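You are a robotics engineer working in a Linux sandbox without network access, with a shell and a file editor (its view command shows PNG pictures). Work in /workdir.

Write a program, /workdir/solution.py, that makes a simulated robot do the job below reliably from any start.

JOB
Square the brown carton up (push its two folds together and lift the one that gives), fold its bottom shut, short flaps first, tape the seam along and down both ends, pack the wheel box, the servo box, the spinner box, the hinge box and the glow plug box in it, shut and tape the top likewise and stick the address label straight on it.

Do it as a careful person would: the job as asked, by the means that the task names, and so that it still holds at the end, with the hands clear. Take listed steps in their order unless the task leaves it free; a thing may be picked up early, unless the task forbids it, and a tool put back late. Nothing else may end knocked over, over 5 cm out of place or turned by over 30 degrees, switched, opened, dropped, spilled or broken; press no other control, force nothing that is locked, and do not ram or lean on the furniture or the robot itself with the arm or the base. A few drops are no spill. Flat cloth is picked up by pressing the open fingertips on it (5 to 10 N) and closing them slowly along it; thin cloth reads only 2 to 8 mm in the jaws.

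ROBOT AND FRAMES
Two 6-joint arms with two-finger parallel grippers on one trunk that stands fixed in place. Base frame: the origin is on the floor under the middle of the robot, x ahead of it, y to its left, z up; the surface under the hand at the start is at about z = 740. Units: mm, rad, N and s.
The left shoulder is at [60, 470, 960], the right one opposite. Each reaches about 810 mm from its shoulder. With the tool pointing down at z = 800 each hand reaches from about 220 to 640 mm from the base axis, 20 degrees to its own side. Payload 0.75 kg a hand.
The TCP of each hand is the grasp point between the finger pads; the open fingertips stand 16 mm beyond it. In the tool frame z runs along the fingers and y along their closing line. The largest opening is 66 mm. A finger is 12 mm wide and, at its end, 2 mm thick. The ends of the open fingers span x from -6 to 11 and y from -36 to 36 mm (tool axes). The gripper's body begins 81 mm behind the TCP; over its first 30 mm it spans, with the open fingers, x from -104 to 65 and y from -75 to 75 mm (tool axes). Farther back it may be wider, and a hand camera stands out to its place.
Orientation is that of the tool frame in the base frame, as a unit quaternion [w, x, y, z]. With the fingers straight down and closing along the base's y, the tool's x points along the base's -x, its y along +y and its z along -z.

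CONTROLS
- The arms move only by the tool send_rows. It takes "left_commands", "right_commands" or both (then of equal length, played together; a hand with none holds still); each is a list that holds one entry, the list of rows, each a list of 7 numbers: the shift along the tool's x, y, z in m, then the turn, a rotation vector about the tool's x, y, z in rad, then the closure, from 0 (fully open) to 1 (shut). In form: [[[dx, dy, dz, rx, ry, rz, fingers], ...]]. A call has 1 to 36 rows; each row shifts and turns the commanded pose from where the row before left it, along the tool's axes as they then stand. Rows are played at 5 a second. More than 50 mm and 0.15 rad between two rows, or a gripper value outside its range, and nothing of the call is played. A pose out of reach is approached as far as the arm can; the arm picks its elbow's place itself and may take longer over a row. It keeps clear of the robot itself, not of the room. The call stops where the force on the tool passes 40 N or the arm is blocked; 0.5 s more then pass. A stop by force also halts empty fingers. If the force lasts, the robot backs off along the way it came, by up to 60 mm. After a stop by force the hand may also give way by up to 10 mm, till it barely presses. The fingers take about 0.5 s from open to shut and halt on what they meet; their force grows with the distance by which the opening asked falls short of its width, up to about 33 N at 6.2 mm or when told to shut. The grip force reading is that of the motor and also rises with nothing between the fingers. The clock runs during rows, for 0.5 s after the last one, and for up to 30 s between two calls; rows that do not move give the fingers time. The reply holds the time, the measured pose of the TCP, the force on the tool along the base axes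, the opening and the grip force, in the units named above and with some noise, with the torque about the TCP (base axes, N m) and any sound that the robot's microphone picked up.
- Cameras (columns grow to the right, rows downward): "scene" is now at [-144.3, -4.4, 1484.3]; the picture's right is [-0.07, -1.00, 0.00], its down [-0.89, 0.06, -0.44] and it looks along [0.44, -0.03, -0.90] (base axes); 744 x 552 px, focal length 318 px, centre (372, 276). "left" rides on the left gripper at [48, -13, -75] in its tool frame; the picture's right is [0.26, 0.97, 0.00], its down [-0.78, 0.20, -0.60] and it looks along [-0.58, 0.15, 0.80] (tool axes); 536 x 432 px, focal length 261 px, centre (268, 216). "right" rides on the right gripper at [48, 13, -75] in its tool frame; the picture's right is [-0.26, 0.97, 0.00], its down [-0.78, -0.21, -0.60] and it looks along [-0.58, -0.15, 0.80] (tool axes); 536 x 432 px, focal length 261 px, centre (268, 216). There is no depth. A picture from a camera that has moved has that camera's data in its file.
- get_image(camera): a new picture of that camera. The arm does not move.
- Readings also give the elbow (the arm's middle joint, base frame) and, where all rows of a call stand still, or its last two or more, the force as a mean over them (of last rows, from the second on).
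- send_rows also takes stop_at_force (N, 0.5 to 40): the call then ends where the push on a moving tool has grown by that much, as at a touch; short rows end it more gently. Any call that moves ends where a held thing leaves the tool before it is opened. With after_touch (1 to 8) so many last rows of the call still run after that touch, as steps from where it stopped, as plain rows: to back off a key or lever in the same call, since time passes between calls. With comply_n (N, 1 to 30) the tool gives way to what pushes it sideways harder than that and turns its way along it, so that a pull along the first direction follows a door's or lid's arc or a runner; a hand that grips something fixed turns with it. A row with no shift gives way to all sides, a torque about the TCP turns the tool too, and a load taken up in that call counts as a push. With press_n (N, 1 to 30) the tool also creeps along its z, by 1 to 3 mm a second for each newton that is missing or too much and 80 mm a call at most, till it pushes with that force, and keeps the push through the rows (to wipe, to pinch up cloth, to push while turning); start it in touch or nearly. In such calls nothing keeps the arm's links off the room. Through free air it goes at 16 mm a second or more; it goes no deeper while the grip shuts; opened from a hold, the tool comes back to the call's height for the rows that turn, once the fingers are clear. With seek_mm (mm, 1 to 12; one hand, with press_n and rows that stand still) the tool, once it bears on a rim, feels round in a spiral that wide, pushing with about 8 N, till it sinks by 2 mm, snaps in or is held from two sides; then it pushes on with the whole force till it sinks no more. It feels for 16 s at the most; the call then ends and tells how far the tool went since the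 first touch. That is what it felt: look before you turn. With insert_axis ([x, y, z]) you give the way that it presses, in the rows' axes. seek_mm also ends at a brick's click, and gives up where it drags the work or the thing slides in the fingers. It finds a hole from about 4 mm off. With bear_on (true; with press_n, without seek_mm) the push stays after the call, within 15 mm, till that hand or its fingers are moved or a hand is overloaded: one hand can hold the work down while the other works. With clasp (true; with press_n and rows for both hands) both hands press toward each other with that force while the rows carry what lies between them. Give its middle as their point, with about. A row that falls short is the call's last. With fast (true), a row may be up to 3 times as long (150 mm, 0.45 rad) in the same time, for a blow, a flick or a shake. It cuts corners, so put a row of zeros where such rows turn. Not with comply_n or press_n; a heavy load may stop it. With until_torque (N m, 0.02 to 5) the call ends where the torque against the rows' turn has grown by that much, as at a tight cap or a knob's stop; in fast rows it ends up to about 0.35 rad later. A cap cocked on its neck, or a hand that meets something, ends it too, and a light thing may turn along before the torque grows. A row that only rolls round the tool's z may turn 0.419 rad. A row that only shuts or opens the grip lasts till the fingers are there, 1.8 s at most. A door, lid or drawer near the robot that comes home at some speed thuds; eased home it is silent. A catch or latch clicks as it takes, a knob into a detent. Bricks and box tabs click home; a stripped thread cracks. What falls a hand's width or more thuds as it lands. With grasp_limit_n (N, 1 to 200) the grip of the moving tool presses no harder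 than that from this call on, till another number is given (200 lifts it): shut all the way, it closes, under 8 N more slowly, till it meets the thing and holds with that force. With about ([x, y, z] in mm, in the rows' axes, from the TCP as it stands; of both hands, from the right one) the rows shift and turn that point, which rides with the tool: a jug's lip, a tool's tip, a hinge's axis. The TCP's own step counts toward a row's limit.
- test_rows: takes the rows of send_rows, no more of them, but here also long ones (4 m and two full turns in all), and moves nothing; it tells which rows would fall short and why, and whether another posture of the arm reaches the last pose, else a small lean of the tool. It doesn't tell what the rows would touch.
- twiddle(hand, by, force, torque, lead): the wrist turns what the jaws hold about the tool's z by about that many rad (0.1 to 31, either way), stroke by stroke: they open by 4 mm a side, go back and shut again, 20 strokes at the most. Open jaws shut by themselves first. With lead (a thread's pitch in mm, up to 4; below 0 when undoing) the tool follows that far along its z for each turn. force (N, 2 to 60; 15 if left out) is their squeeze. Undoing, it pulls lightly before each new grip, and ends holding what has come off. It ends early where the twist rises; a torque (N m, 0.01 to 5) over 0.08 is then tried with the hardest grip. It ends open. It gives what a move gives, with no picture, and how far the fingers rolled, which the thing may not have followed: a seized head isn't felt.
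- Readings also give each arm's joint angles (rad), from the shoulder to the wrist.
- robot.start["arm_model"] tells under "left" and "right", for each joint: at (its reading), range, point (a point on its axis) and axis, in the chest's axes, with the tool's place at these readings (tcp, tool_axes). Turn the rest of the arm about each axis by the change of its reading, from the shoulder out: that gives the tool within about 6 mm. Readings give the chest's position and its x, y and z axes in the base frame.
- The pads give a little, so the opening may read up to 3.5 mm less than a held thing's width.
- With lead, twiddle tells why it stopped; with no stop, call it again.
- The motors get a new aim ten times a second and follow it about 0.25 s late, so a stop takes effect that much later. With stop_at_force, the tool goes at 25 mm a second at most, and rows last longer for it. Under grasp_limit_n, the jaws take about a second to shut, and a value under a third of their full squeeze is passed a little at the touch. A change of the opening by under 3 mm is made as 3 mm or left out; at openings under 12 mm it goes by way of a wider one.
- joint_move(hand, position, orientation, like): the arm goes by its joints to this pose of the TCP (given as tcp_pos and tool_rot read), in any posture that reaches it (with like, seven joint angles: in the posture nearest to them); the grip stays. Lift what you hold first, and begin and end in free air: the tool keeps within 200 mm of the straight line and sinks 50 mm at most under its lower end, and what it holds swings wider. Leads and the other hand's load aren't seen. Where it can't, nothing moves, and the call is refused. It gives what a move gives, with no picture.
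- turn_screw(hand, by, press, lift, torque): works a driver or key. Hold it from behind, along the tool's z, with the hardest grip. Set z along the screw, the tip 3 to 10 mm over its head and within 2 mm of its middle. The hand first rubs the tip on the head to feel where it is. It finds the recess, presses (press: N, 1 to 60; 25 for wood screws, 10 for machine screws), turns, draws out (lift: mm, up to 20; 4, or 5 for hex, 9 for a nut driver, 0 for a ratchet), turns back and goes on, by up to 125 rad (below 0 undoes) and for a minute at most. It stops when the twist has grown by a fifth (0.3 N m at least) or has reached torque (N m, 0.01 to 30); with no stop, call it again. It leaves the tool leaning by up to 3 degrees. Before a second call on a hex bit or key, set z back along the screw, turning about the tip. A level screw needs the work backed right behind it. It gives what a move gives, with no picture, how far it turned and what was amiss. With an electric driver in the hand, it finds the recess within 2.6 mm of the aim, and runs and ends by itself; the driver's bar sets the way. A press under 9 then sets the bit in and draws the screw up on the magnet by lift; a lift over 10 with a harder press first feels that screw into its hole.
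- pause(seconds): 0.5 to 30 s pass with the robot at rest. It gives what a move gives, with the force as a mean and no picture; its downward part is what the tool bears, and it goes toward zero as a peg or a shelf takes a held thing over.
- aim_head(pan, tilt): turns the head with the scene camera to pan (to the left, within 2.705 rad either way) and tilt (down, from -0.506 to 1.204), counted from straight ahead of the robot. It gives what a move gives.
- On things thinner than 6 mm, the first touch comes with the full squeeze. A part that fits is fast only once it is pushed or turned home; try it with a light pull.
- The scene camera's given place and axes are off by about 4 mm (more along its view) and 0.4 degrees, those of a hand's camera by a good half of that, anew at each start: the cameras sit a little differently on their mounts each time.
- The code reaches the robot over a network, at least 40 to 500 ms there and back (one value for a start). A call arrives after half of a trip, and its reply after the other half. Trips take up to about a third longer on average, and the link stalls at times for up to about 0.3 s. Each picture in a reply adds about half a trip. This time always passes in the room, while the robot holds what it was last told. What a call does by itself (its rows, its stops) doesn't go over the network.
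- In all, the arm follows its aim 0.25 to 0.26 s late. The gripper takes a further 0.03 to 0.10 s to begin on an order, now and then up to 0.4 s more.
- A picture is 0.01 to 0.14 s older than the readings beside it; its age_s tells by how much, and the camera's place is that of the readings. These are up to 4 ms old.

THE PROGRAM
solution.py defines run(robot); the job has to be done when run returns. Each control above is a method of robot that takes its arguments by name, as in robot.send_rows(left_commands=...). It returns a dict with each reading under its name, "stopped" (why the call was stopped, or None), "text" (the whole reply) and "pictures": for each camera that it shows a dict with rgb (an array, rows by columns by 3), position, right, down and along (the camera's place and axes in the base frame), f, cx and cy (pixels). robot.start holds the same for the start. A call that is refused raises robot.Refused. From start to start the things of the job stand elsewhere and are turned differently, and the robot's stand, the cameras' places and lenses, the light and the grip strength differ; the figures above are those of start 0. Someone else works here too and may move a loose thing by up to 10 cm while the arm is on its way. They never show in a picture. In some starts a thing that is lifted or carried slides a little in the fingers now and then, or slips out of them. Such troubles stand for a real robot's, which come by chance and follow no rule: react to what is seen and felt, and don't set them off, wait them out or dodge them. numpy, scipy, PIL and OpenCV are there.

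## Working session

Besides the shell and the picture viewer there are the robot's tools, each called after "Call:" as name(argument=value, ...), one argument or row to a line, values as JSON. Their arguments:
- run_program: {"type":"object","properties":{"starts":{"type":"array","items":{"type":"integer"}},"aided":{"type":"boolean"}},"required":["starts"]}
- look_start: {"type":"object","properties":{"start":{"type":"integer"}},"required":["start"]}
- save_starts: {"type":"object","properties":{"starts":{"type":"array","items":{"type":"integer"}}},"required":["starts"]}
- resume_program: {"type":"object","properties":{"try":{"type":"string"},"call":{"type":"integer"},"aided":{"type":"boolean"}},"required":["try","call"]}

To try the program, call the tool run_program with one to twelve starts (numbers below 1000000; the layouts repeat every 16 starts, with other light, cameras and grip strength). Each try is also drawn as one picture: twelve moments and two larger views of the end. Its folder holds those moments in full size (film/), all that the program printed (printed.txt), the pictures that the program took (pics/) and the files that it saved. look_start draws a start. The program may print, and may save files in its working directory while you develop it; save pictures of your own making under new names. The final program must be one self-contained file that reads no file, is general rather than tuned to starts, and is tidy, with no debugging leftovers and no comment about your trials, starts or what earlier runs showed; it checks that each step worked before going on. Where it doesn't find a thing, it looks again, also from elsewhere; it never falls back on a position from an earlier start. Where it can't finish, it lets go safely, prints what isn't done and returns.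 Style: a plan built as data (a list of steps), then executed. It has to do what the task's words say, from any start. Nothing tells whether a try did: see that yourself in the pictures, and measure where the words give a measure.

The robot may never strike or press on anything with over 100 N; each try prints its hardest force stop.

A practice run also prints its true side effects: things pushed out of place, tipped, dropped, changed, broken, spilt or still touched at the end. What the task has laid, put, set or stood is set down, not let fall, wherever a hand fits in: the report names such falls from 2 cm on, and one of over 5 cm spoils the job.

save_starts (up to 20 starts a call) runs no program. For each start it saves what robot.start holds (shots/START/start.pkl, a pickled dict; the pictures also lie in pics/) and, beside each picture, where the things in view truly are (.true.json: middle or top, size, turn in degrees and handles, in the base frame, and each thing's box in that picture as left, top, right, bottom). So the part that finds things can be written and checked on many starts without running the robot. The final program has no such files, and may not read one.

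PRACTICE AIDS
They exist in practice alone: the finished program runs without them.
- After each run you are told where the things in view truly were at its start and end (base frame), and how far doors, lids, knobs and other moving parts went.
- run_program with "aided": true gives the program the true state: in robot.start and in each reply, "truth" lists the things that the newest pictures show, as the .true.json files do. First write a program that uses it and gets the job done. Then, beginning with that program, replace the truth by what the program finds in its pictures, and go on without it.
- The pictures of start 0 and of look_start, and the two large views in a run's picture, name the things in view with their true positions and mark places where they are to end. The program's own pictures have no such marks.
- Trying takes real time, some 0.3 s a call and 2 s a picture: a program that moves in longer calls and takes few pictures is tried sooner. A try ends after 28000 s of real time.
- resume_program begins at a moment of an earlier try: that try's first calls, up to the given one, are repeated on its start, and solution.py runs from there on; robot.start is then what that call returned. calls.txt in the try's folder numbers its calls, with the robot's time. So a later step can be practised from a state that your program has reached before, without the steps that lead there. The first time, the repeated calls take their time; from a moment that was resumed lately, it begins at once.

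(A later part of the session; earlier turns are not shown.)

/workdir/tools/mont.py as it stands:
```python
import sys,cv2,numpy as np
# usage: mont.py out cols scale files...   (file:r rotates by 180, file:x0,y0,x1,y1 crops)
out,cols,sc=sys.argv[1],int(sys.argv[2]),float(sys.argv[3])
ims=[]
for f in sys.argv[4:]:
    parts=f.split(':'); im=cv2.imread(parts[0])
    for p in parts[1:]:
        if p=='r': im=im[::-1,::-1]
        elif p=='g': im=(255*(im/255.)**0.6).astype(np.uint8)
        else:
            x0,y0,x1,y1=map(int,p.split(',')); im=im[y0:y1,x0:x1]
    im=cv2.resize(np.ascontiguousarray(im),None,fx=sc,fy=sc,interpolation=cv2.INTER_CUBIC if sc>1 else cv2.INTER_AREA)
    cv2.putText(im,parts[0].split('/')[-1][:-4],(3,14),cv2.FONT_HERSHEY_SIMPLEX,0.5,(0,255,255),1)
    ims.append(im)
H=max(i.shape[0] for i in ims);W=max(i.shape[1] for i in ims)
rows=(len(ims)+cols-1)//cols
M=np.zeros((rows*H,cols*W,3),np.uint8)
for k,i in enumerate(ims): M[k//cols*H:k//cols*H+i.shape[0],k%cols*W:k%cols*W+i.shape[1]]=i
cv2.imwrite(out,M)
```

```bash
cd /workdir; cat src/20_sight.py dev/harness.py dev/lib2.py
```

```text
# ---------------------------------------------------------------- pictures

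class View:
    """A picture, and where its camera truly was."""

    def __init__(self, picture, arm=None):
        self.rgb = np.asarray(picture['rgb'], np.float32)
        self.focal, self.middle = picture['f'], vec(picture['cx'], picture['cy'])
        axes = Rotation.from_matrix(np.column_stack([picture['right'], picture['down'], picture['along']]))
        self.told = pose(picture['position'], axes.as_matrix())
        self.arm = arm
        if arm:
            self.joints = arm.joints.copy()
            self.residue = inverse(arm.ideal(arm.joints)) @ arm.read_pose
            self.mount = inverse(arm.read_pose) @ self.told
        self.pose = self.placed(arm.errors) if arm else self.told

    def placed(self, errors):
        """The camera's pose under a guess at the errors of its arm."""
        mount = pose(self.mount[:3, 3] + errors[12:15], rot(errors[15:18]) @ self.mount[:3, :3])
        return self.arm.true(self.joints, errors) @ self.residue @ mount

    @property
    def eye(self):
        return self.pose[:3, 3]

    def project(self, points, camera=None):
        local = apply(inverse(self.pose if camera is None else camera), points)
        return local[..., :2] / np.maximum(local[..., 2:], 1) * self.focal + self.middle

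    def shows(self, pixels, margin=3):
        return ((pixels > margin) & (pixels < vec(*self.rgb.shape[1::-1]) - margin)).all(-1)

    def sample(self, pixels, image=None):
        """The image's values at an array (rows, columns, 2) of pixel places; zero outside it."""
        grid = (pixels - 0.5).astype(np.float32)
        return cv2.remap(self.rgb if image is None else image, grid, None, cv2.INTER_LINEAR)

    def hits(self, pixels, plane):
        """Where the rays through pixels meet the xy plane of a pose, in that pose's frame."""
        camera = inverse(plane) @ self.pose
        flat = (np.asarray(pixels, float) - self.middle) / self.focal
        rays = np.concatenate([flat, np.ones_like(flat[..., :1])], -1) @ camera[:3, :3].T
        return camera[:3, 3] - rays * camera[2, 3] / rays[..., 2:]

    def patch(self, plane, xs, ys, image=None):
        """The image as it falls on the xy plane of a pose; rows go with xs and columns with ys."""
        grid = np.stack([*np.meshgrid(xs, ys, indexing='ij'), np.zeros((len(xs), len(ys)))], -1)
        return self.sample(self.project(apply(plane, grid)), image)

# ================= development harness =================
import pickle, builtins, base64, traceback, zlib
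np.set_printoptions(precision=1, suppress=True, linewidth=200)
def log(*a):
    with open('out.txt','a') as f: builtins.print(*a,file=f)
class Spy:
    def __init__(s,robot): s.r=robot; s.start=robot.start; s.Refused=robot.Refused; s.n=0; s.truth={}; s.k=0; s.t=0
    def __getattr__(s,name):
        f=getattr(s.r,name)
        def g(**kw):
            r=f(**kw)
            if name!='test_rows': s.n+=1
            s.t=r.get('t',s.t)
            if 'truth' in r and name=='get_image': s.truth.update({t['name']:t for t in r['truth']}); s.new=[t['name'] for t in r['truth']]
            extra=[l for l in r['text'].split('\n') if not l.startswith(('t:','left_','right_','left joints','right joints','chest','head','stops so','taken'))]
            if extra and name!='test_rows': log('   TEXT',s.n,[e[:200] for e in extra])
            return r
        return g
_play=Body.play
VERB=[1]
def _p(self,tracks,widths=None,**o):
    goals={a:a.true(t[-1]) for a,t in tracks.items()}
    r=_play(self,tracks,widths,**o)
    if VERB[0]:
      for a,g in goals.items():
        log(f'{self.robot.n:3d} {self.robot.t:5.0f}s',a.side[0],'goal',g[:3,3].round(),'err',a.at[:3,3]-g[:3,3],'%.1f'%deg(gap(a.at,g)[1]),'F',a.force,'w',a.width,'g',self.reply[a.side+'_grasp_force'],'STOP' if r else '')
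    return r
Body.play=_p
def snap(b,*cams,keys=()):
    b.robot.truth={}
    for c in cams or ('scene',):
        r=b.call('get_image',camera=c); p=r['pictures'][c]; b.robot.k+=1
        cv2.imwrite(f's{b.robot.k:02d}_{c[0]}.png',p['rgb'][:,:,::-1]); pickle.dump((View(p,getattr(b,c,None)).pose,p['f'],p['cx'],p['cy'],b.left.at,b.right.at,r.get('truth')),open(f's{b.robot.k:02d}_{c[0]}.pkl','wb'))
    T=b.robot.truth
    log(f'   snap{b.robot.k} call {b.robot.n}',' '.join(''.join(w[0] for w in n.split()[2:])+'='+str(int(t['now'])) for n,t in sorted(T.items()) if 'now' in t and 'brown' in n),*[(n.split()[-1],t['centre'],t['yaw'],t['tilt']) for n,t in T.items() if n=='brown carton' or any(k in n for k in keys)])
    return T
def save(obj,b,name):
    r=b.robot; b.robot=None; rep=b.reply; b.reply={k:v for k,v in rep.items() if k not in('pictures','truth')}
    def plain(o):
        return o
    import sys,types
    m=sys.modules.setdefault('sol',types.ModuleType('sol'))
    for k,v in list(globals().items()):
        if isinstance(v,type) and v.__module__ in('<run_path>','__main__','sol'): v.__module__='sol'; setattr(m,k,v)
    pickle.dump((r.n,obj),open(f'state_{name}.pkl','wb')); b.robot=r; b.reply=rep
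    log('== saved',name,'at call',r.n,'t',r.t)
def restore(robot):
    import sys,types
    m=sys.modules.setdefault('sol',types.ModuleType('sol'))
    for k,v in list(globals().items()):
        if isinstance(v,type) and v.__module__ in('<run_path>','__main__','sol'): v.__module__='sol'; setattr(m,k,v)
    n,obj=pickle.loads(zlib.decompress(base64.b64decode(STATE))); robot.n=n
    b=getattr(obj,'body',obj); b.robot=robot
    return obj
def run(robot):
    try: experiment(Spy(robot))
    except Exception: log(traceback.format_exc())
CAL2={'left':[0.02266, 0.0066, 0.00244, -0.07545, -0.01612, -0.01877, -2.58425, -2.8796, 0.54702, 0.002, -0.0053, -0.00029, -0.30448, 3.2258, 1.61033, 0.00145, 0.00406, 0.00016],'right':[0.0128, -0.00071, -0.0074, -0.0345, -0.03146, 0.02749, -6.64075, 0.21559, 0.07606, -1e-05, 0.00407, 0.00021, 1.32824, -0.99176, 0.34194, 0.00211, -0.00087, 4e-05]}
def furnish(b,mat=(415,-85)):
    fresh=Body(b.robot).obstacles; b.obstacles={**getattr(b,'obstacles',{}),**fresh}
    for a in b.arms:
        if not hasattr(a,'load'): a.load=np.zeros((0,4))
    b.obstacles['leaflet']=(pose((mat[0]+145,mat[1]+20,740),rot_y(.42))@pose((40,0,150)),vec(40,210,160))
    b.obstacles['feeder']=(pose((mat[0]+150,mat[1]-290,777)),vec(78,60,39))
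    return b
def begin2(robot):
    if STATE: return furnish(restore(robot))
    b=furnish(Body(robot))
    for a in b.arms: a.errors=np.array(CAL2[a.side]); b.anchor(a)
    b.call('aim_head',pan=-0.1,tilt=0.9)
    return b
def parts(T):
    for n,t in T.items():
        if n.startswith('brown') and 'inside' not in n: log('      ',n[13:] or 'front',t['centre'],t.get('now',''))
def standing(T,default):
    """frame: x along the seam (toward the left wall), z up, origin on the bench"""
    if 'brown carton' not in T: return default
    t=T['brown carton']; u=heading(rad(t['yaw']+180)); th=rad(T['brown carton left wall']['now']) if 'brown carton left wall' in T else PI/2
    c=vec(*t['centre'])+76.75*(np.sin(th)*np.cross(u,Z)-np.cos(th)*u); c[2]=740
    return pose(c,rot_z(yaw_of(u)))
def grasp(g=30,flip=-1): return tool_at(vec(50,0,-19),tool_axes((np.sin(rad(g)),0,-np.cos(rad(g))),y=Y*flip),(0,0,17))
GUN=np.array([(-45,0,0,22),(-15,0,0,22),(15,0,0,22),(50,0,0,26),(126,27,0,62),(180,0,0,38),(210,-20,0,34),(236,-34,0,31)],float)
def gun_at(F,s,z,lean,y=0,roll=0):
    return F@tool_at(vec(s,y,z),rot_x(rad(roll))@np.column_stack([-Z,-X,Y])@rot_z(rad(lean)),(237,-32,0))
def pickup(G,GR,end):
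    """tool poses: tip the gun up on its nose, then turn it to the end attitude (a gun pose)"""
    NOSE=(245,-34,-29); yaw=yaw_of(G[:3,0]); n0=apply(G,NOSE); out=[]
    for be in (0,15,30,45):
        out.append(tool_at(n0-heading(yaw)*1.2*be,rot_z(yaw)@rot_y(rad(be)),NOSE))
    y1=yaw+(yaw_of(end[:3,2])-yaw)%(2*PI); g0=apply(out[-1],(50,0,0)); g1=apply(end,(50,0,0))
    for k,be,up in ((0,53,.3),(.15,58,.6),(.3,65,.9),(.45,70,1),(.6,75,1),(.8,85,1),(1,90,1)):
        p=g0+k**1.5*(g1-g0); p[2]=g0[2]+up*(g1[2]-g0[2])
        out.append(tool_at(p,rot_z(yaw+k*(y1-yaw))@rot_y(rad(be)),(50,0,0)))
    return [g@GR for g in out]
def aim(eye,target,arm):
    s=arm.sign; cam=tool_axes((-.58,-.15*s,.8),x=vec(-.26*s,.97,0)); a=unit(target-eye); r=-unit(np.cross(a,Z))
    return tool_at(eye,np.column_stack([r,np.cross(a,r),a])@cam.T,(48,13*s,-75))
def clasp(arm,C,z,tilt,press,swerve=0,flip=1):
    """open fingertips on the end wall; C = body frame (centre of walls); flip=1: housing toward -z of C"""
    out=-arm.sign*X; t=rad(tilt)
    ax=rot_z(rad(swerve))@tool_axes(-out*np.cos(t)-Z*np.sin(t),x=flip*(Z*np.cos(t)-out*np.sin(t)))
    tips=np.array([(x,y,17) for x in(-6,11) for y in(-34,34)])@ax.T
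    lead=tips[np.argmax(-tips@out)]
    return C@pose(out*(113.5-press-lead@out)+Y*(34*np.sign(lead[1])-lead[1])+Z*(z-tips.mean(0)[2]),ax)
def body(T,default=None):
    n='brown carton inside'
    if 'brown carton' not in T: return default
    t=T['brown carton']; u=heading(rad(t['yaw'])); u*=np.sign(u[1]) ; c=vec(*t['centre']); 
    if n in T: c[:2]=T[n]['centre'][:2]
    return pose(c,rot_z(yaw_of(u)))
```

```bash
cd /workdir; for e in 13 14 15 16 17 21 22 23 24; do echo "#### e$e"; cat dev/e$e.py; done
```

```text
#### e13
def parts(T):
    for n,t in T.items():
        if n.startswith('brown') and 'inside' not in n: log('      ',n[13:] or 'front',t['centre'],t.get('yaw'),t.get('tilt'),t.get('now',''))
def experiment(robot):
    b=begin2(robot); L,R=b.arms; VERB[0]=0
    F=pose((416,-120,0)); dz={L:0,R:0}
    def tip(arm,y,z,t): return F@tool_at(vec(0,y,z+dz[arm]),tool_axes((0,arm.sign*np.sin(rad(t)),-np.cos(rad(t))),x=X),(0,2*arm.sign,17))
    def now(arm): return apply(inverse(F)@arm.at,(0,2*arm.sign,17))-(0,0,dz[arm])
    b.swing({L:[tip(L,232,800,31)],R:[tip(R,-162,800,40)]},widths={L:0,R:0})
    b.move({L:tip(L,232,736,31),R:tip(R,-162,736,40)},speed=60,dwell=2); log('touch',now(L),now(R),L.force,R.force)
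    if not globals().get('DRY'): dz={L:now(L)[2]-742,R:now(R)[2]-742.5}
    b.move({L:tip(L,230,747,31),R:tip(R,-160,756,40)},speed=60)
    def both(a,press,sh):
        C=vec(-sh,743.5)+150*vec(-np.cos(rad(a)),np.sin(rad(a))); d=unit(vec(220-sh,743.5)-C)
        return tip(L,220-sh-press,np.interp(a,(17,30,45),(741.5,745,749)),np.interp(a,(60,90),(31,43))),tip(R,*(C+press*d+(0,2*(a<20))),np.interp(a,(45,90),(40,55)))
    def go(steps,**k):
        p=[both(*s) for s in steps]; b.move({L:[a for a,_ in p],R:[c for _,c in p]},**k)
    go([(2,-8,0)],speed=40,dwell=1); go([(2,18,0)],speed=25); go([(17,16,0)],speed=40)
    go([(25,10,0),(35,5,10),(45,3,25),(60,2,50),(75,2,70),(90,2,70)],speed=80); snap(b)
    def bent(rho,h1,h2,out=0,sh=70):
        r=rad(rho)
        return tip(L,-sh+220*np.cos(r)+1.5+out,743.5+220*np.sin(r)+h1,np.interp(rho,(0,20),(45,60))),tip(R,-sh-1.5-out,894.5-h2,60)
    def bend(steps,**k):
        p=[bent(*s) for s in steps]; b.move({L:[a for a,_ in p],R:[c for _,c in p]},**k)
    bend([(0,14,0),(10,14,0),(20,14,0)],speed=50); snap(b)
    bend([(30,14,0),(40,14,0),(46,14,0)],speed=70); b.call('pause',seconds=15); snap(b)
    bend([(40,14,0),(30,14,0),(20,14,0),(10,14,0),(2,10,0,3)],speed=90); snap(b)
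    bend([(0,20,-6,20),(0,60,-30,50)],speed=80); snap(b); b.call('pause',seconds=10); snap(b)
    save(b,b,'tube')
#### e14
def parts(T):
    for n,t in T.items():
        if n.startswith('brown') and 'inside' not in n: log('      ',n[13:] or 'front',t['centre'],t.get('now',''))
def experiment(robot):
    b=begin2(robot); L,R=b.arms; VERB[0]=0
    c=vec(331,-81,895)
    def run(az,FL,t0=15):
        grasp=lambda t:tool_axes(rot_y(rad(t))@heading(rad(az)),y=rot_y(rad(t))@Z*FL)
        p=c+vec(-37.5+16,10,0)
        G=pose(p,grasp(t0)); end=vec(400+77,-100)
        def at(t,lift):
            u=1-np.cos(rad(t)); xy=p[:2]+(end-p[:2])*u+(150*np.sin(rad(min(t,t0)))*(1-u),0)*np.ones(2)
            return pose((*xy,740+lift+236*np.sin(rad(t))+153*np.cos(rad(t))),grasp(max(t,t0)))
        return [shifted(G,-50*G[:3,2]),G]+[at(t,10) for t in (t0,30,45,60,75,90)]+[at(90,0)]
    P=R.easiest([run(az,FL) for az in (15,25) for FL in (1,-1)])
    b.obstacles['carton']=(pose((422,-86,817)),vec(126,126,78))
    b.swing({R:P},widths={R:40})
    b.move({R:P[1]},speed=80); b.grip({R:0})
    b.move({R:P[2:-1]}); b.move({R:P[-1]},speed=50)
    b.grip({R:30}); b.move({R:shifted(P[-1],-60*P[-1][:3,2])}); T=snap(b,'scene'); parts(T)
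    b.obstacles['carton']=(pose((402,-100,866)),vec(80,126,126))
    cen=vec(402,-95,913); 
    if T:
        l,r=(vec(*T[f'brown carton {s} bottom flap']['centre']) for s in('left','right')); cen=(l+r)/2; cen[2]=913
    def tip(arm,al,r,t,flip,off=0):
        out=-arm.sign*Y; a=rad(al); along=-out*np.sin(rad(t))-Z*np.cos(rad(t))
        d=Z*np.cos(a)-out*np.sin(a); n=out*np.cos(a)+Z*np.sin(a)
        corner=np.interp(t+al,(80,100),(1,-1))
        ax=tool_axes(along,x=-flip*out)
        return tool_at(cen+110*out+r*d+(3.5+off)*n,ax,(2.5+8.5*corner*flip,0,17))
    keys=[(0,60,35,25),(0,60,35,0),(15,60,35,0),(30,58,35,0),(60,50,30,0),(90,40,25,0),(115,34,20,0),(135,30,18,0)]
    P={a:a.easiest([[shifted(tip(a,*keys[0][:3],f,25),20*Z)]+[tip(a,al,r,t,f,o) for al,r,t,o in keys] for f in(1,-1)]) for a in b.arms}
    b.swing(P,widths={L:66,R:66}); b.move({a:P[a][1] for a in b.arms}); b.settle(L,R,tries=1); snap(b)
    save(b,b,'stand'); VERB[0]=1
    for i,j in((2,4),(4,5),(5,6),(6,7),(7,8),(8,9)):
        b.move({a:P[a][i:j] for a in b.arms},speed=40); snap(b)
    VERB[0]=0
    b.move({a:[P[a][6],shifted(P[a][6],vec(0,-a.sign*30,100))] for a in b.arms},speed=80); parts(snap(b))
    save(b,b,'short')
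#### e15
def parts(T):
    for n,t in T.items():
        if n.startswith('brown') and 'inside' not in n: log('      ',n[13:] or 'front',t['centre'],t.get('now',''))
def standing(T,default):
    """frame: x along the seam (toward the left wall), z up, origin on the bench"""
    if 'brown carton' not in T: return default
    t=T['brown carton']; u=heading(rad(t['yaw']+180)); th=rad(T['brown carton left wall']['now']) if 'brown carton left wall' in T else PI/2
    c=vec(*t['centre'])+76.75*(np.sin(th)*np.cross(u,Z)-np.cos(th)*u); c[2]=740
    return pose(c,rot_z(yaw_of(u)))
def experiment(robot):
    b=begin2(robot); L,R=b.arms
    F=standing(snap(b),pose((398,-109,740),rot_z(rad(94))))
    b.obstacles['carton']=(F@pose((0,0,126)),vec(114,80,126))
    def tip(arm,al,r,t,side,lat=22,off=0):
        out=-arm.sign*X; a=rad(al); along=-out*np.tan(rad(t))-Z+side*Y*np.tan(rad(lat))
        d=Z*np.cos(a)-out*np.sin(a); n=out*np.cos(a)+Z*np.sin(a)
        return F@tool_at(173*Z+110*out+r*d+(3.5+off)*n+side*25*Y,tool_axes(along,x=-side*Y),(11,0,17))
    keys=[(55,60,20,60),(75,58,20,3),(90,55,17,0),(110,55,16,0),(130,55,13,0),(145,55,8,0),(160,55,3,0),(172,55,0,0)]
    P={a:a.easiest([[tip(a,al,r,t,s,off=o) for al,r,t,o in keys] for s in(1,-1)]) for a in b.arms}
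    VERB[0]=0; b.swing(P,widths={L:0,R:0}); b.move({a:P[a][1:6] for a in b.arms},speed=80); VERB[0]=1
    for i,j in((6,7),(7,8)):
        b.move({a:P[a][i:j] for a in b.arms},speed=40); snap(b)
    VERB[0]=0
    b.call('pause',seconds=5)
    b.move({a:P[a][6::-1] for a in b.arms},speed=80); snap(b)
    save(b,b,'short')
#### e16
def parts(T):
    for n,t in T.items():
        if n.startswith('brown') and 'inside' not in n: log('      ',n[13:] or 'front',t['centre'],t.get('now',''))
def standing(T,default):
    """frame: x along the seam (toward the left wall), z up, origin on the bench"""
    if 'brown carton' not in T: return default
    t=T['brown carton']; u=heading(rad(t['yaw']+180)); th=rad(T['brown carton left wall']['now']) if 'brown carton left wall' in T else PI/2
    c=vec(*t['centre'])+76.75*(np.sin(th)*np.cross(u,Z)-np.cos(th)*u); c[2]=740
    return pose(c,rot_z(yaw_of(u)))
def grasp(g=30,flip=-1): return tool_at(vec(40,0,-19),tool_axes((np.sin(rad(g)),0,-np.cos(rad(g))),y=Y*flip),(0,0,17))
GUN=np.array([(-45,0,0,22),(-15,0,0,22),(15,0,0,22),(50,0,0,26),(126,27,0,62),(180,0,0,38),(210,-20,0,34),(236,-34,0,31)],float)
def gun_at(F,s,z,lean,y=0,roll=0):
    return F@tool_at(vec(s,y,z),rot_x(rad(roll))@np.column_stack([-Z,-X,Y])@rot_z(rad(lean)),(236,-34,0))
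def experiment(robot):
    b=begin2(robot); L,R=b.arms; VERB[0]=0
    F=standing(snap(b),pose((398,-104,740),rot_z(rad(95))))
    b.obstacles['carton']=(F@pose((0,0,126)),vec(114,80,126))
    G=pose((385,-100,740),rot_z(rad(135)))
    def pinch(F,flip,up=0): return F@pose((0,76.75,234+up),tool_axes((.3,0,-1),y=flip*Y))
    P=R.easiest([[pinch(F,f,50),pinch(F,f),pinch(F,f,12),pinch(G,f,12),pinch(G,f,0),pinch(G,f,50)] for f in(1,-1)])
    def long(arm,al,r,t,flip,off=0):
        out=arm.sign*Y; a=rad(al); t=t if arm is R else 22; along=-out*np.tan(rad(t))-Z-X*(arm is L)*np.tan(rad(45))
        d=Z*np.cos(a)-out*np.sin(a); n=out*np.cos(a)+Z*np.sin(a)
        corner=np.interp(t+al,(80,100),(1,-1))
        return G@tool_at(177*Z+75*out+r*d+(3.5+off)*n,tool_axes(along,x=-flip*out),(2.5+8.5*corner*flip,0,17))
    b.swing({L:[shifted(L.goal,vec(0,150,30))]})
    b.swing({R:P},widths={R:36}); b.move({R:P[1]}); b.grip({R:0}); b.move({R:P[2:5]},speed=80); b.grip({R:30}); b.move({R:P[5]})
    b.obstacles['carton']=(G@pose((0,0,126)),vec(114,80,126))
    G=standing(snap(b),G)
    keys=[(0,60,40,25),(0,60,40,0),(30,58,40,0),(60,52,35,0),(80,48,35,0),(97,48,35,0),(45,55,35,15)]
    P={a:a.easiest([[long(a,al,r,t,f,o) for al,r,t,o in keys] for f in(1,-1)]) for a in b.arms}
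    b.swing(P,widths={L:0,R:66}); b.move({a:P[a][1] for a in b.arms}); VERB[0]=1
    for i in (2,3,4,5):
        b.move({a:P[a][i] for a in b.arms},speed=40); snap(b)
    VERB[0]=0
    b.move({a:[P[a][6],shifted(P[a][6],50*Z)] for a in b.arms},speed=80); parts(snap(b))
    save(b,b,'long')
#### e17
def parts(T):
    for n,t in T.items():
        if n.startswith('brown') and 'inside' not in n: log('      ',n[13:] or 'front',t['centre'],t.get('now',''))
def standing(T,default):
    """frame: x along the seam (toward the left wall), z up, origin on the bench"""
    if 'brown carton' not in T: return default
    t=T['brown carton']; u=heading(rad(t['yaw']+180)); th=rad(T['brown carton left wall']['now']) if 'brown carton left wall' in T else PI/2
    c=vec(*t['centre'])+76.75*(np.sin(th)*np.cross(u,Z)-np.cos(th)*u); c[2]=740
    return pose(c,rot_z(yaw_of(u)))
def grasp(g=30,flip=-1): return tool_at(vec(50,0,-19),tool_axes((np.sin(rad(g)),0,-np.cos(rad(g))),y=Y*flip),(0,0,17))
GUN=np.array([(-45,0,0,22),(-15,0,0,22),(15,0,0,22),(50,0,0,26),(126,27,0,62),(180,0,0,38),(210,-20,0,34),(236,-34,0,31)],float)
def gun_at(F,s,z,lean,y=0,roll=0):
    return F@tool_at(vec(s,y,z),rot_x(rad(roll))@np.column_stack([-Z,-X,Y])@rot_z(rad(lean)),(236,-34,0))
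def pickup(G,GR,end):
    """tool poses: tip the gun up on its nose, then turn it to the end attitude (a gun pose)"""
    NOSE=(245,-34,-29); yaw=yaw_of(G[:3,0]); n0=apply(G,NOSE); out=[]
    for be in (0,15,30,45):
        out.append(tool_at(n0-heading(yaw)*1.2*be,rot_z(yaw)@rot_y(rad(be)),NOSE))
    y1=yaw+(yaw_of(end[:3,2])-yaw)%(2*PI); g0=apply(out[-1],(50,0,0)); g1=apply(end,(50,0,0))
    for k,be,up in ((0,53,.3),(.15,58,.6),(.3,65,.9),(.45,70,1),(.6,75,1),(.8,85,1),(1,90,1)):
        p=g0+k**1.5*(g1-g0); p[2]=g0[2]+up*(g1[2]-g0[2])
        out.append(tool_at(p,rot_z(yaw+k*(y1-yaw))@rot_y(rad(be)),(50,0,0)))
    return [g@GR for g in out]
def experiment(robot):
    b=begin2(robot); L,R=b.arms; VERB[0]=0
    F=standing(snap(b),pose((382,-100,740),rot_z(rad(135))))
    b.obstacles['carton']=(F@pose((0,0,116)),vec(114,80,116))
    GR=grasp(); G=pose((362,-543,769),rot_z(rad(5)))
    T=lambda s,z,l,y=0:gun_at(F,s,z,l,y)@GR
    U=pickup(G,GR,gun_at(F,-165,135,0))
    def hold(z,flip,s=55): return F@tool_at(vec(s,0,z),tool_axes((-1.2,0,-1),y=flip*Y),(2.5+8.5*flip,0,17))
    H=L.easiest([[hold(z,f) for z in (250,225,162)] for f in (1,-1)])
    b.swing({R:[shifted(U[0],90*Z)]+U+[T(-124,125,0),T(-124,180,0),T(-60,191,30),T(113,191,58),T(124,125,58)],L:H},widths={R:50,L:66}); b.move({R:U[0]},speed=100); b.grip({R:0})
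    VERB[0]=1
    b.move({R:U[1:4]},speed=100); snap(b,keys=('gun',))
    b.move({R:U[4:]},speed=150); snap(b,keys=('gun',))
    R.load=np.c_[apply(inverse(GR),GUN[:,:3]),GUN[:,3]]
    b.move({L:H[1:]},speed=50); b.settle(R); snap(b,'scene','left',keys=('gun',))
    save(b,b,'gun')
    b.move({R:T(-112,125,0)},speed=30); snap(b,keys=('gun','tape'))
    b.move({R:[T(-112,175,0),T(-108,182,0),T(-95,184,5),T(-60,184,10)]},speed=30); snap(b,'scene','left',keys=('gun','tape'))
    save(b,b,'top')
#### e21
def experiment(robot):
    b=begin2(robot); L,R=b.arms; VERB[0]=0
    F=standing(snap(b),pose((382,-100,740),rot_z(rad(135))))
    GR=grasp(); G=pose((362,-543,769),rot_z(rad(5)))
    T=lambda s,z,l,y=0:gun_at(F,s,z,l,y)@GR
    def go(*k,speed=35):
        b.move({R:[T(*p) for p in k]},speed=speed)
        log(b.robot.n,k[-1],'roller',apply(inverse(F)@R.at@inverse(GR),(237,-32,0)),'F',F[:3,:3].T@R.force,R.width)
    hold=lambda z,y=-56:F@tool_at(vec(30,y,z),tool_axes((-.6,1,-1),x=Y),(-6,0,17))
    go((-135,115,0)); go((-122,115,0)); go((-104,115,0)); go((-104,140,0)); go((-104,160,0)); go((-104,178,0)); go((-95,178,3)); go((-75,177,10)); go((-50,177,15)); snap(b)
    b.move({L:shifted(L.goal,vec(0,20,60))}); b.swing({L:[hold(220),hold(160)]},widths={L:0}); b.move({L:hold(160)},speed=50)
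    go((0,177,20)); go((50,177,25)); go((90,178,30)); go((108,182,35)); snap(b); save(b,b,'edge')
    go((130,188,45),(145,188,58),(147,175,65),(130,172,68)); go((102,172,68)); go((100,150,68)); go((100,130,68)); go((100,112,68)); snap(b)
    go((112,112,55)); go((122,112,40)); go((135,112,32)); go((165,112,32)); go((190,150,20))
    b.move({L:hold(230)}); b.swing({L:[aim(apply(F,(260,-190,200)),apply(F,(120,0,150)),L)]},widths={L:66}); snap(b,'left')
    U=pickup(G,GR,gun_at(F,-165,215,0))
    b.move({R:[T(170,230,20),T(0,230,10)]+U[:3:-1]}); b.move({R:U[3::-1]},speed=100); b.grip({R:50}); b.move({R:shifted(U[0],100*Z)}); R.load=np.zeros((0,4)); snap(b,keys=('gun',))
    save(b,b,'taped')
    b.swing({R:[aim(apply(F,(-270,60,270)),apply(F,(-110,0,150)),R)]},widths={R:66}); snap(b,'right')
#### e22
def experiment(robot):
    b=begin2(robot); L,R=b.arms; VERB[0]=0
    b.anchor(R)
    C0=pose((380,-99,866),rot_z(rad(135))); K=vec(355,10,794.5); az=90
    b.obstacles['carton']=(C0@pose((0,0,-36)),vec(114,80,91))
    def path(d):
        def C(k,azi,roll,h):
            p=C0[:3,3]+k*(K-C0[:3,3]); p[2]=740+h
            return pose(p,rot_z(rad(azi))@rot_x(rad(roll*d)))@pose((0,0,36))
        keys=[(0,135,0,90,30,-50),(0,135,0,90,30,-8),(0,135,0,90,30,6),(0,120,0,90,30,6),(0,105,0,90,30,8),(0,az,0,90,30,12),(.1,az,0,140,25,12),(.2,az,15,165,20,12),(.3,az,45,170,12,12),(.4,az,90,170,0,12),(.5,az,135,170,-15,12),(.7,az,165,160,-30,12),(.9,az,180,135,-40,12),(1,az,180,110,-45,12),(1,az,180,88,-45,12),(1,az,180,88,-45,-12)]
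        P={a:[clasp(a,C(*k[:4]),24,*k[4:],swerve=az-k[1]) for k in keys] for a in b.arms}
        for a in b.arms: P[a][0]=shifted(P[a][1],40*Z-20*P[a][1][:3,2]); P[a].append(shifted(P[a][-1],-80*P[a][-1][:3,2]))
        return P
    costs={d:[a.rate(path(d)[a])[0] for a in b.arms] for d in(1,-1)}; log(costs)
    P=path(min(costs,key=lambda d:sum(costs[d])))
    b.swing(P,widths={L:66,R:66}); VERB[0]=1
    for i,j,v in((1,2,100),(2,3,40),(3,6,60),(6,8,100),(8,10,120),(10,13,120),(13,15,60),(15,17,80)):
        b.move({a:P[a][i:j] for a in b.arms},speed=v); T=snap(b)
    parts(T); log(T.get('brown carton inside'))
    save(b,b,'up')
#### e23
def experiment(robot):
    b=begin2(robot); L,R=b.arms; VERB[0]=0
    b.anchor(R)
    C0=pose((380,-99,866),rot_z(rad(135))); K=vec(355,10,794.5); az=90
    b.obstacles['carton']=(C0@pose((0,0,-36)),vec(114,80,91))
    def path(d):
        def C(k,azi,roll,h):
            p=C0[:3,3]+k*(K-C0[:3,3]); p[2]=740+h
            return pose(p,rot_z(rad(azi))@rot_x(rad(roll*d)))@pose((0,0,36))
        keys=[(0,135,0,90,30,-50),(0,135,0,90,30,-8),(0,135,0,90,30,6),(0,120,0,90,30,6),(0,105,0,90,30,8),(0,az,0,90,30,12),(.1,az,0,140,25,12),(.2,az,15,165,20,12),(.3,az,45,170,12,12),(.4,az,90,170,0,12),(.5,az,135,170,-15,12),(.7,az,165,160,-30,12),(.9,az,180,135,-40,12),(1,az,180,110,-45,12),(1,az,180,88,-45,12),(1,az,180,88,-45,-12)]
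        P={a:[clasp(a,C(*k[:4]),24,*k[4:],swerve=az-k[1]) for k in keys] for a in b.arms}
        for a in b.arms: P[a][0]=shifted(P[a][1],40*Z-20*P[a][1][:3,2]); P[a].append(shifted(P[a][-1],-80*P[a][-1][:3,2]))
        return P
    costs={d:[a.rate(path(d)[a])[0] for a in b.arms] for d in(1,-1)}; log(costs)
    P=path(min(costs,key=lambda d:sum(costs[d])))
    b.swing(P,widths={L:66,R:66}); VERB[0]=1
    VERB[0]=0; b.move({a:P[a][1] for a in b.arms}); b.move({a:P[a][2:6] for a in b.arms},speed=60); save(b,b,'clasp'); VERB[0]=1
    for h in (0,6,14,25,40):
        b.move({a:shifted(P[a][5],h*Z) for a in b.arms},speed=40); T=snap(b,'scene')
    snap(b,'left','right')
#### e24
def experiment(robot):
    b=begin2(robot); L,R=b.arms; VERB[0]=1
    P={a:shifted(a.goal,vec(0,a.sign*10,0)) for a in b.arms}
    def go(h,out=0,see=True):
        b.move({a:shifted(P[a],vec(0,-a.sign*out,h)) for a in b.arms},speed=30,dwell=2)
        if see: snap(b)
    go(0)
    for h in (8,20,35,20,35): go(h)
    go(20,8); go(20,13); go(20,16);go(20,19)
    go(20,40,0); go(35,40,0); go(20,40,0); go(35,40,0)
```

```bash
cd /workdir; cat tools/build.py tools/show tools/last tools/dry.py tools/off.py tools/geo.py; ls runs | tail -8; ls runs/050_start2; cat runs/050_start2/out.txt | tail -40
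```

```text
# build.py EXPERIMENT.py [STATE.pkl]  -> solution.py = src/*.py + dev/harness.py + experiment (+ embedded state)
# build.py final -> solution.py = src/*.py
import sys,glob,base64,zlib,ast,pickle
s='\n\n'.join(open(f).read() for f in sorted(glob.glob('/workdir/src/*.py')))
if sys.argv[1]!='final':
    s+=open('/workdir/dev/harness.py').read()+open('/workdir/dev/lib2.py').read()+open(sys.argv[1]).read()
    if len(sys.argv)>2:
        raw=open(sys.argv[2],'rb').read(); s+='\nSTATE=%r\n'%base64.b64encode(zlib.compress(raw)).decode()
        import pickletools; print('call',next(a for o,a,p in pickletools.genops(raw) if o.name.startswith('BININT')))
    else: s+='\nSTATE=None\n'
ast.parse(s); open('/workdir/solution.py','w').write(s)
#!/bin/bash
# show [crop] [cols] [scale]: out.txt and montage of the scene snaps of the last run
D=$(/workdir/tools/last); cat $D/out.txt | sed 's/  */ /g'; rm -f /workdir/v/a.png
python3 /workdir/tools/mont.py /workdir/v/a.png ${2:-4} ${3:-1.3} $(for f in $D/s*_s.png; do echo $f:g:${1:-200,130,560,400}; done)
#!/bin/bash
ls -d /workdir/runs/[0-9]* | sort | tail -1
# dry.py [STATE.pkl]: kinematic dry run of solution.py (experiment) with clearance report
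import sys,pickle,os,numpy as np
sys.path.insert(0,'/workdir/tools'); os.chdir('/tmp')
import geo
G={'__name__':'sol'}; exec(open('/workdir/solution.py').read(),G)
MAT=eval(os.environ.get('MAT','(415,-85)'))
G['log']=lambda *a:print(*a); G['DRY']=True
G['snap']=lambda *a,**k:{}; G['save']=lambda *a:print('save',a[2])
def play(self,tracks,widths=None,**o):
    n=max(len(t) for t in tracks.values()); worst={}
    for i in range(n):
        for a,t in tracks.items():
            q=t[min(i,len(t)-1)]; worst['step']=min(worst.get('step',9),-abs(q-a.aim).max()); a.aim=a.joints=q; a.read_pose=a.ideal(q)
            w=(widths or {}).get(a)
            if w is not None: a.width=float(np.broadcast_to(w,n)[i])
            worst[a.side[0]+'slack']=min(worst.get(a.side[0]+'slack',9),a.slack(q))
            worst[a.side[0]+'q5']=min(worst.get(a.side[0]+'q5',9),abs(q[4]))
        P={a:G['apply'](a.goal,geo.hand_pts(a.width,skip=48)) for a in self.arms}
        if G.get('HELD') is not None: P[self.right]=np.vstack([P[self.right],G['apply'](self.right.goal@G['HELD'],geo.gun_pts())])
        for a in tracks:
            for k,v in geo.room(P[a],MAT).items(): worst[a.side[0]+k]=min(worst.get(a.side[0]+k,999),v)
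        K={a:geo.links(a,a.aim) for a in self.arms}; l,r=self.arms
        worst['arms']=min(worst.get('arms',999),geo.dist(P[l],P[r]),geo.dist(P[l],K[r])-35,geo.dist(K[l],P[r])-35,geo.dist(K[l],K[r])-70)
    lim=lambda k:.2 if 'slack' in k else .25 if 'q5' in k else -.35 if k=='step' else 50 if k=='lbench' else 20
    play.t+=n*.2+.7
    print('%4.0fs'%play.t,n,*[f'{a.side[0]}{a.goal[:3,3].round()}' for a in tracks],{k:round(float(v),2) for k,v in worst.items() if v<lim(k)} or '')
play.t=0
G['Body'].play=play; G['Body'].anchor=lambda *a:None; G['Body'].call=lambda s,*a,**k:s.reply
class Rb: start=geo.START(2); Refused=Exception; n=0; t=0
G['experiment'](Rb())
# offline access to src: from off import *
import glob,pickle,sys
exec('\n'.join(open(f).read() for f in sorted(glob.glob('/workdir/src/*.py'))))
np.set_printoptions(precision=2,suppress=True,linewidth=200)
START=lambda n:pickle.load(open(f'/workdir/shots/{n}/start.pkl','rb'))
L,R=Arm('left',START(2)),Arm('right',START(2))
import types
sys.modules['sol']=types.SimpleNamespace(**globals())
def state(f): return pickle.load(open(f,'rb'))[1]
def shot(f):
    P,fo,cx,cy,la,ra,tr=pickle.load(open(f[:-4]+'.pkl','rb'))
    v=View(dict(rgb=cv2.imread(f)[:,:,::-1],f=fo,cx=cx,cy=cy,position=P[:3,3],right=P[:3,0],down=P[:3,1],along=P[:3,2])); v.left,v.right,v.truth=la,ra,{t['name']:t for t in tr or []}
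    return v
def gridded(im,xs,ys,step=20,g=.65):
    im=(255*(np.clip(im,0,255)/255.)**g).astype('u1')[:,:,::-1].copy()
    for k in range(-1000,1000,step):
        if min(xs)<k<max(xs): r=int(np.argmin(abs(xs-k))); im[r,::4]=(0,255,255); cv2.putText(im,str(k),(0,r),0,.4,(0,255,255))
        if min(ys)<k<max(ys): c=int(np.argmin(abs(ys-k))); im[::4,c]=(0,255,255); cv2.putText(im,str(k),(c,10),0,.4,(0,255,255))
    return im
# rough point-cloud model for offline clearance studies
from off import *
from scipy.spatial import cKDTree
def grid(x,y,z,s=14):
    a=[np.linspace(p,q,max(2,int(abs(q-p)/s)+1)) for p,q in (x,y,z)]
    return np.stack(np.meshgrid(*a),-1).reshape(-1,3)
def hand_pts(w=0,skip=0):
    P=[grid((-30,35),(-75,75),(-81,-111)),grid((-109,-55),(-25,25),(-84,-140)),grid((30,65),(-25,25),(-70,-100)),grid((-35,35),(-30,30),(-111,-225))]
    for d in np.arange(skip,99,8):
        for s in(1,-1):
            P.append(grid((-6-.25*d,11+.2*d),(s*w/2,s*(w/2+2+min(.44*d,32))),(17-d,17-d)))
    return np.vstack(P)
def gun_pts():
    a=np.linspace(0,2*PI,24); P=[grid((-60,60),(-11,11),(-16,16))]
    for w in(-25,0,25):
        P.append(np.c_[126+53*np.cos(a),27+53*np.sin(a),0*a+w]); P.append(np.c_[236+11*np.cos(a),-34+11*np.sin(a),0*a+w])
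        P.append(np.linspace((178,22,w),(228,-42,w),6))
    P+= [np.linspace((50,-12,-29),(243,-40,-29),14),np.linspace((50,35,-29),(150,35,-29),8),np.linspace((150,35,-29),(245,-28,-29),8)]
    return np.vstack(P)
def links(arm,q):
    e,w,_=arm.chain(q); return np.vstack([np.linspace(arm.shoulder,e,14),np.linspace(e,w,14)])
def room(P,mat):
    d={'bench':P[:,2].min()-740}
    d['plat']=np.maximum(P[:,0]-178,P[:,2]-833).min()
    d['leaf']=np.max([(mat[0]+145+.45*(P[:,2]-740)-P[:,0])*.91,abs(P[:,1]-mat[1]-20)-210,P[:,2]-1030],0).min()
    d['feed']=np.max([abs(P[:,0]-mat[0]-150)-78,abs(P[:,1]-mat[1]+290)-60,P[:,2]-816],0).min()
    return d
def dist(A,B): return cKDTree(A).query(B)[0].min()
MATS=[(365,-185),(415,-85),(465,-35),(415,-135),(365,-135),(465,-185),(415,-35),(365,-35),(515,-135),(515,-85),(515,15),(465,15)]
043_start2
044_start2
045_start2
046_start2
047_start2
048_start2
049_start2
050_start2
calls.txt
film
film.png
out.txt
pics
printed.txt
s01_s.pkl
s01_s.png
s02_s.pkl
s02_s.png
s03_s.pkl
s03_s.png
s04_s.pkl
s04_s.png
s05_s.pkl
s05_s.png
s06_s.pkl
s06_s.png
s07_s.pkl
s07_s.png
s08_s.pkl
s08_s.png
s09_s.pkl
s09_s.png
s10_s.pkl
s10_s.png
solution.py
158   318s l goal [380.  13. 896.] err [ 12.9  20.1 -14.3] 2.5 F [-7.3 34.3  2.5] w 65.8 g 0.0 
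158   318s r goal [ 380. -211.  896.] err [ 10.  -21.9  -7. ] 2.9 F [ -3.5 -30.7   2.1] w 65.5 g 0.0 
   snap1 call 159 bbf=90 btf=0 bw=92 fbf=90 lbf=98 ltf=0 lw=87 rbf=92 ('carton', [292.0, -99.0, 867.0], -88.0, 90)
160   320s l goal [380.  13. 904.] err [ 14.7  20.  -17.6] 2.8 F [-0.3 28.  -5.3] w 65.8 g 0.1 
160   320s r goal [ 380. -211.  904.] err [  9.8 -21.8  -6.6] 3.2 F [ -0.7 -28.1  -4.9] w 65.5 g 0.0 
   snap2 call 161 bbf=90 bw=92 fbf=90 lbf=98 ltf=0 lw=87 rbf=92 rw=87 ('carton', [292.0, -99.0, 869.0], -89.0, 90)
162   322s l goal [380.  13. 916.] err [ 14.9  20.5 -17.4] 3.0 F [-1.4 27.7 -6. ] w 65.8 g 0.0 
162   322s r goal [ 380. -211.  916.] err [ 10.3 -21.3  -6.7] 3.2 F [ -1.2 -28.1  -4.5] w 65.5 g 0.0 
   snap3 call 163 bbf=90 btf=0 bw=92 fbf=90 lbf=98 ltf=0 lw=87 rbf=92 ('carton', [292.0, -99.0, 869.0], -89.0, 90)
164   325s l goal [380.  13. 931.] err [ 15.6  20.1 -18. ] 2.8 F [ 3.5 26.9 -4.7] w 65.8 g 0.0 
164   325s r goal [ 380. -211.  931.] err [ 10.  -20.9  -8.5] 3.3 F [ -1.8 -29.2  -4.9] w 65.8 g 0.4 
   snap4 call 165 bbf=90 bw=92 fbf=90 lbf=98 ltf=0 lw=87 rbf=92 rw=87 ('carton', [291.0, -99.0, 870.0], -89.0, 90)
166   327s l goal [380.  13. 916.] err [ 17.   22.1 -13.6] 2.9 F [ 1.7 31.3  2.7] w 65.8 g 0.0 
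166   327s r goal [ 380. -211.  916.] err [ 11.8 -19.4  -0.4] 2.9 F [ -0.7 -37.2  14.8] w 65.8 g 0.4 
   snap5 call 167 bbf=90 btf=2 bw=92 fbf=90 lbf=98 ltf=0 lw=87 rbf=92 ('carton', [292.0, -96.0, 866.0], -89.0, 90)
168   329s l goal [380.  13. 931.] err [ 18.8  21.6 -17.3] 2.9 F [ 0.3 28.  -6.2] w 65.8 g 0.0 
168   329s r goal [ 380. -211.  931.] err [ 10.3 -19.6  -5.7] 3.0 F [ -2.2 -29.2  -4.5] w 65.8 g 0.2 
   snap6 call 169 bbf=90 bw=92 fbf=90 lbf=98 ltf=0 lw=87 rbf=92 rw=87 ('carton', [291.0, -98.0, 871.0], -89.0, 90)
170   331s l goal [380.  21. 916.] err [14.5 13.5 -3.3] 1.5 F [ 1.8 17.4  6.6] w 65.8 g 0.1 
170   331s r goal [ 380. -219.  916.] err [  6.7 -11.7  -0.8] 2.3 F [  1.  -19.6   6.4] w 65.5 g 0.1 
   snap7 call 171 bbf=90 btf=0 bw=92 fbf=90 lbf=98 ltf=0 lw=87 rbf=92 ('carton', [287.0, -96.0, 866.0], -89.0, 90)
172   333s l goal [380.  26. 916.] err [11.3  8.6 -3.5] 1.0 F [ 6.3  6.3 -1.3] w 65.8 g 0.0 
172   333s r goal [ 380. -224.  916.] err [ 4.3 -7.  -0.7] 1.8 F [ 5.5 -8.  -2.6] w 65.5 g 0.1 
   snap8 call 173 bbf=90 btf=-1 bw=92 fbf=90 lbf=98 ltf=0 lw=87 rbf=92 ('carton', [284.0, -97.0, 866.0], -89.0, 90)
174   334s l goal [380.  29. 916.] err [ 5.2  4.5 -3.7] 0.4 F [ 6.7  0.7 -2.4] w 66.1 g 0.0 
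174   334s r goal [ 380. -227.  916.] err [ 1.7 -4.4 -0.1] 1.2 F [ 4.1 -3.2 -3.5] w 65.8 g 0.0 
   snap9 call 175 bbf=90 btf=-1 bw=92 fbf=90 lbf=98 ltf=0 lw=87 rbf=92 ('carton', [279.0, -99.0, 867.0], -88.0, 90)
176   336s l goal [380.  32. 916.] err [ 0.2  1.3 -3.1] 0.5 F [ 6.3 -4.4 -4. ] w 66.1 g 0.1 
176   336s r goal [ 380. -230.  916.] err [ 0.  -1.1  0.8] 0.6 F [ 4.9  1.1 -3.3] w 65.8 g 0.1 
   snap10 call 177 bbf=90 btf=-1 bw=92 fbf=90 lbf=98 ltf=0 lw=87 rbf=92 ('carton', [278.0, -100.0, 866.0], -88.0, 90)
178   339s l goal [380.  53. 916.] err [-1.1 -1.2 -2.8] 0.8 F [ 5.9 -5.2 -4.5] w 66.1 g 0.0 
178   339s r goal [ 380. -251.  916.] err [ 1.7 -1.2 -0.6] 0.3 F [ 5.7  1.8 -3.1] w 65.8 g 0.1 
179   340s l goal [380.  53. 931.] err [-1.7 -0.3 -3.5] 0.6 F [ 0.3  0.3 -4. ] w 66.1 g 0.0 
179   340s r goal [ 380. -251.  931.] err [ 1.  -1.7 -0.2] 0.5 F [ 1.4  0.3 -4.6] w 65.8 g 0.0 
180   342s l goal [380.  53. 916.] err [-2.   0.6 -1.4] 0.3 F [-0.1  0.5  3.1] w 66.1 g 0.1 
180   342s r goal [ 380. -251.  916.] err [ 1.  -2.2 -0.4] 0.3 F [ 1.6 -0.6  1.7] w 65.8 g 0.0 
181   344s l goal [380.  53. 931.] err [-2.2  0.7 -3.2] 0.7 F [-0.4 -0.7 -3.7] w 66.1 g 0.1 
181   344s r goal [ 380. -251.  931.] err [ 1.8 -1.6  0.3] 0.7 F [-1.2 -0.4 -4.9] w 65.8 g 0.0 
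```

View /workdir/start0/pics/000_scene.png

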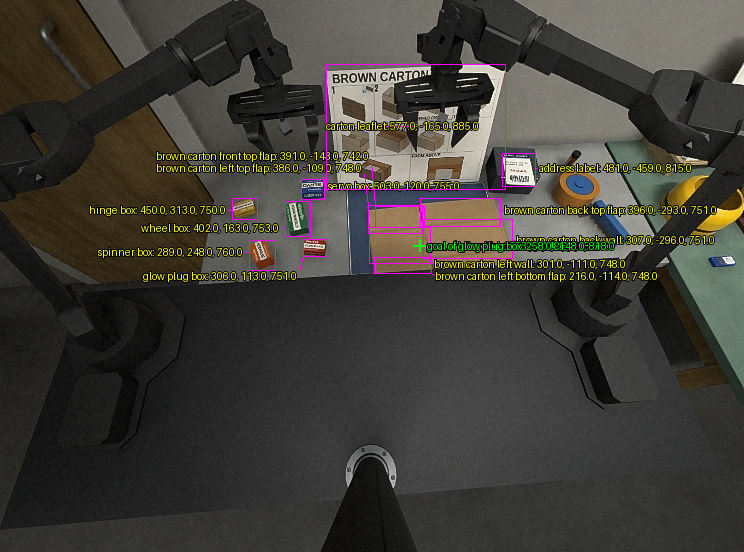

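```bash
cd /workdir
python3 tools/mont.py v/a.png 2 1.5 runs/049_start2/s01_s.png:g:220,130,560,380 runs/049_start2/s05_s.png:g:220,130,560,380; ls runs/049_start2; python3 tools/mont.py v/b.png 2 1 runs/049_start2/s06_l.png:r:g runs/049_start2/s07_r.png:r:g
```

```text
calls.txt
film
film.png
out.txt
pics
printed.txt
s01_s.pkl
s01_s.png
s02_s.pkl
s02_s.png
s03_s.pkl
s03_s.png
s04_s.pkl
s04_s.png
s05_s.pkl
s05_s.png
s06_l.pkl
s06_l.png
s07_r.pkl
s07_r.png
solution.py
state_clasp.pkl
```

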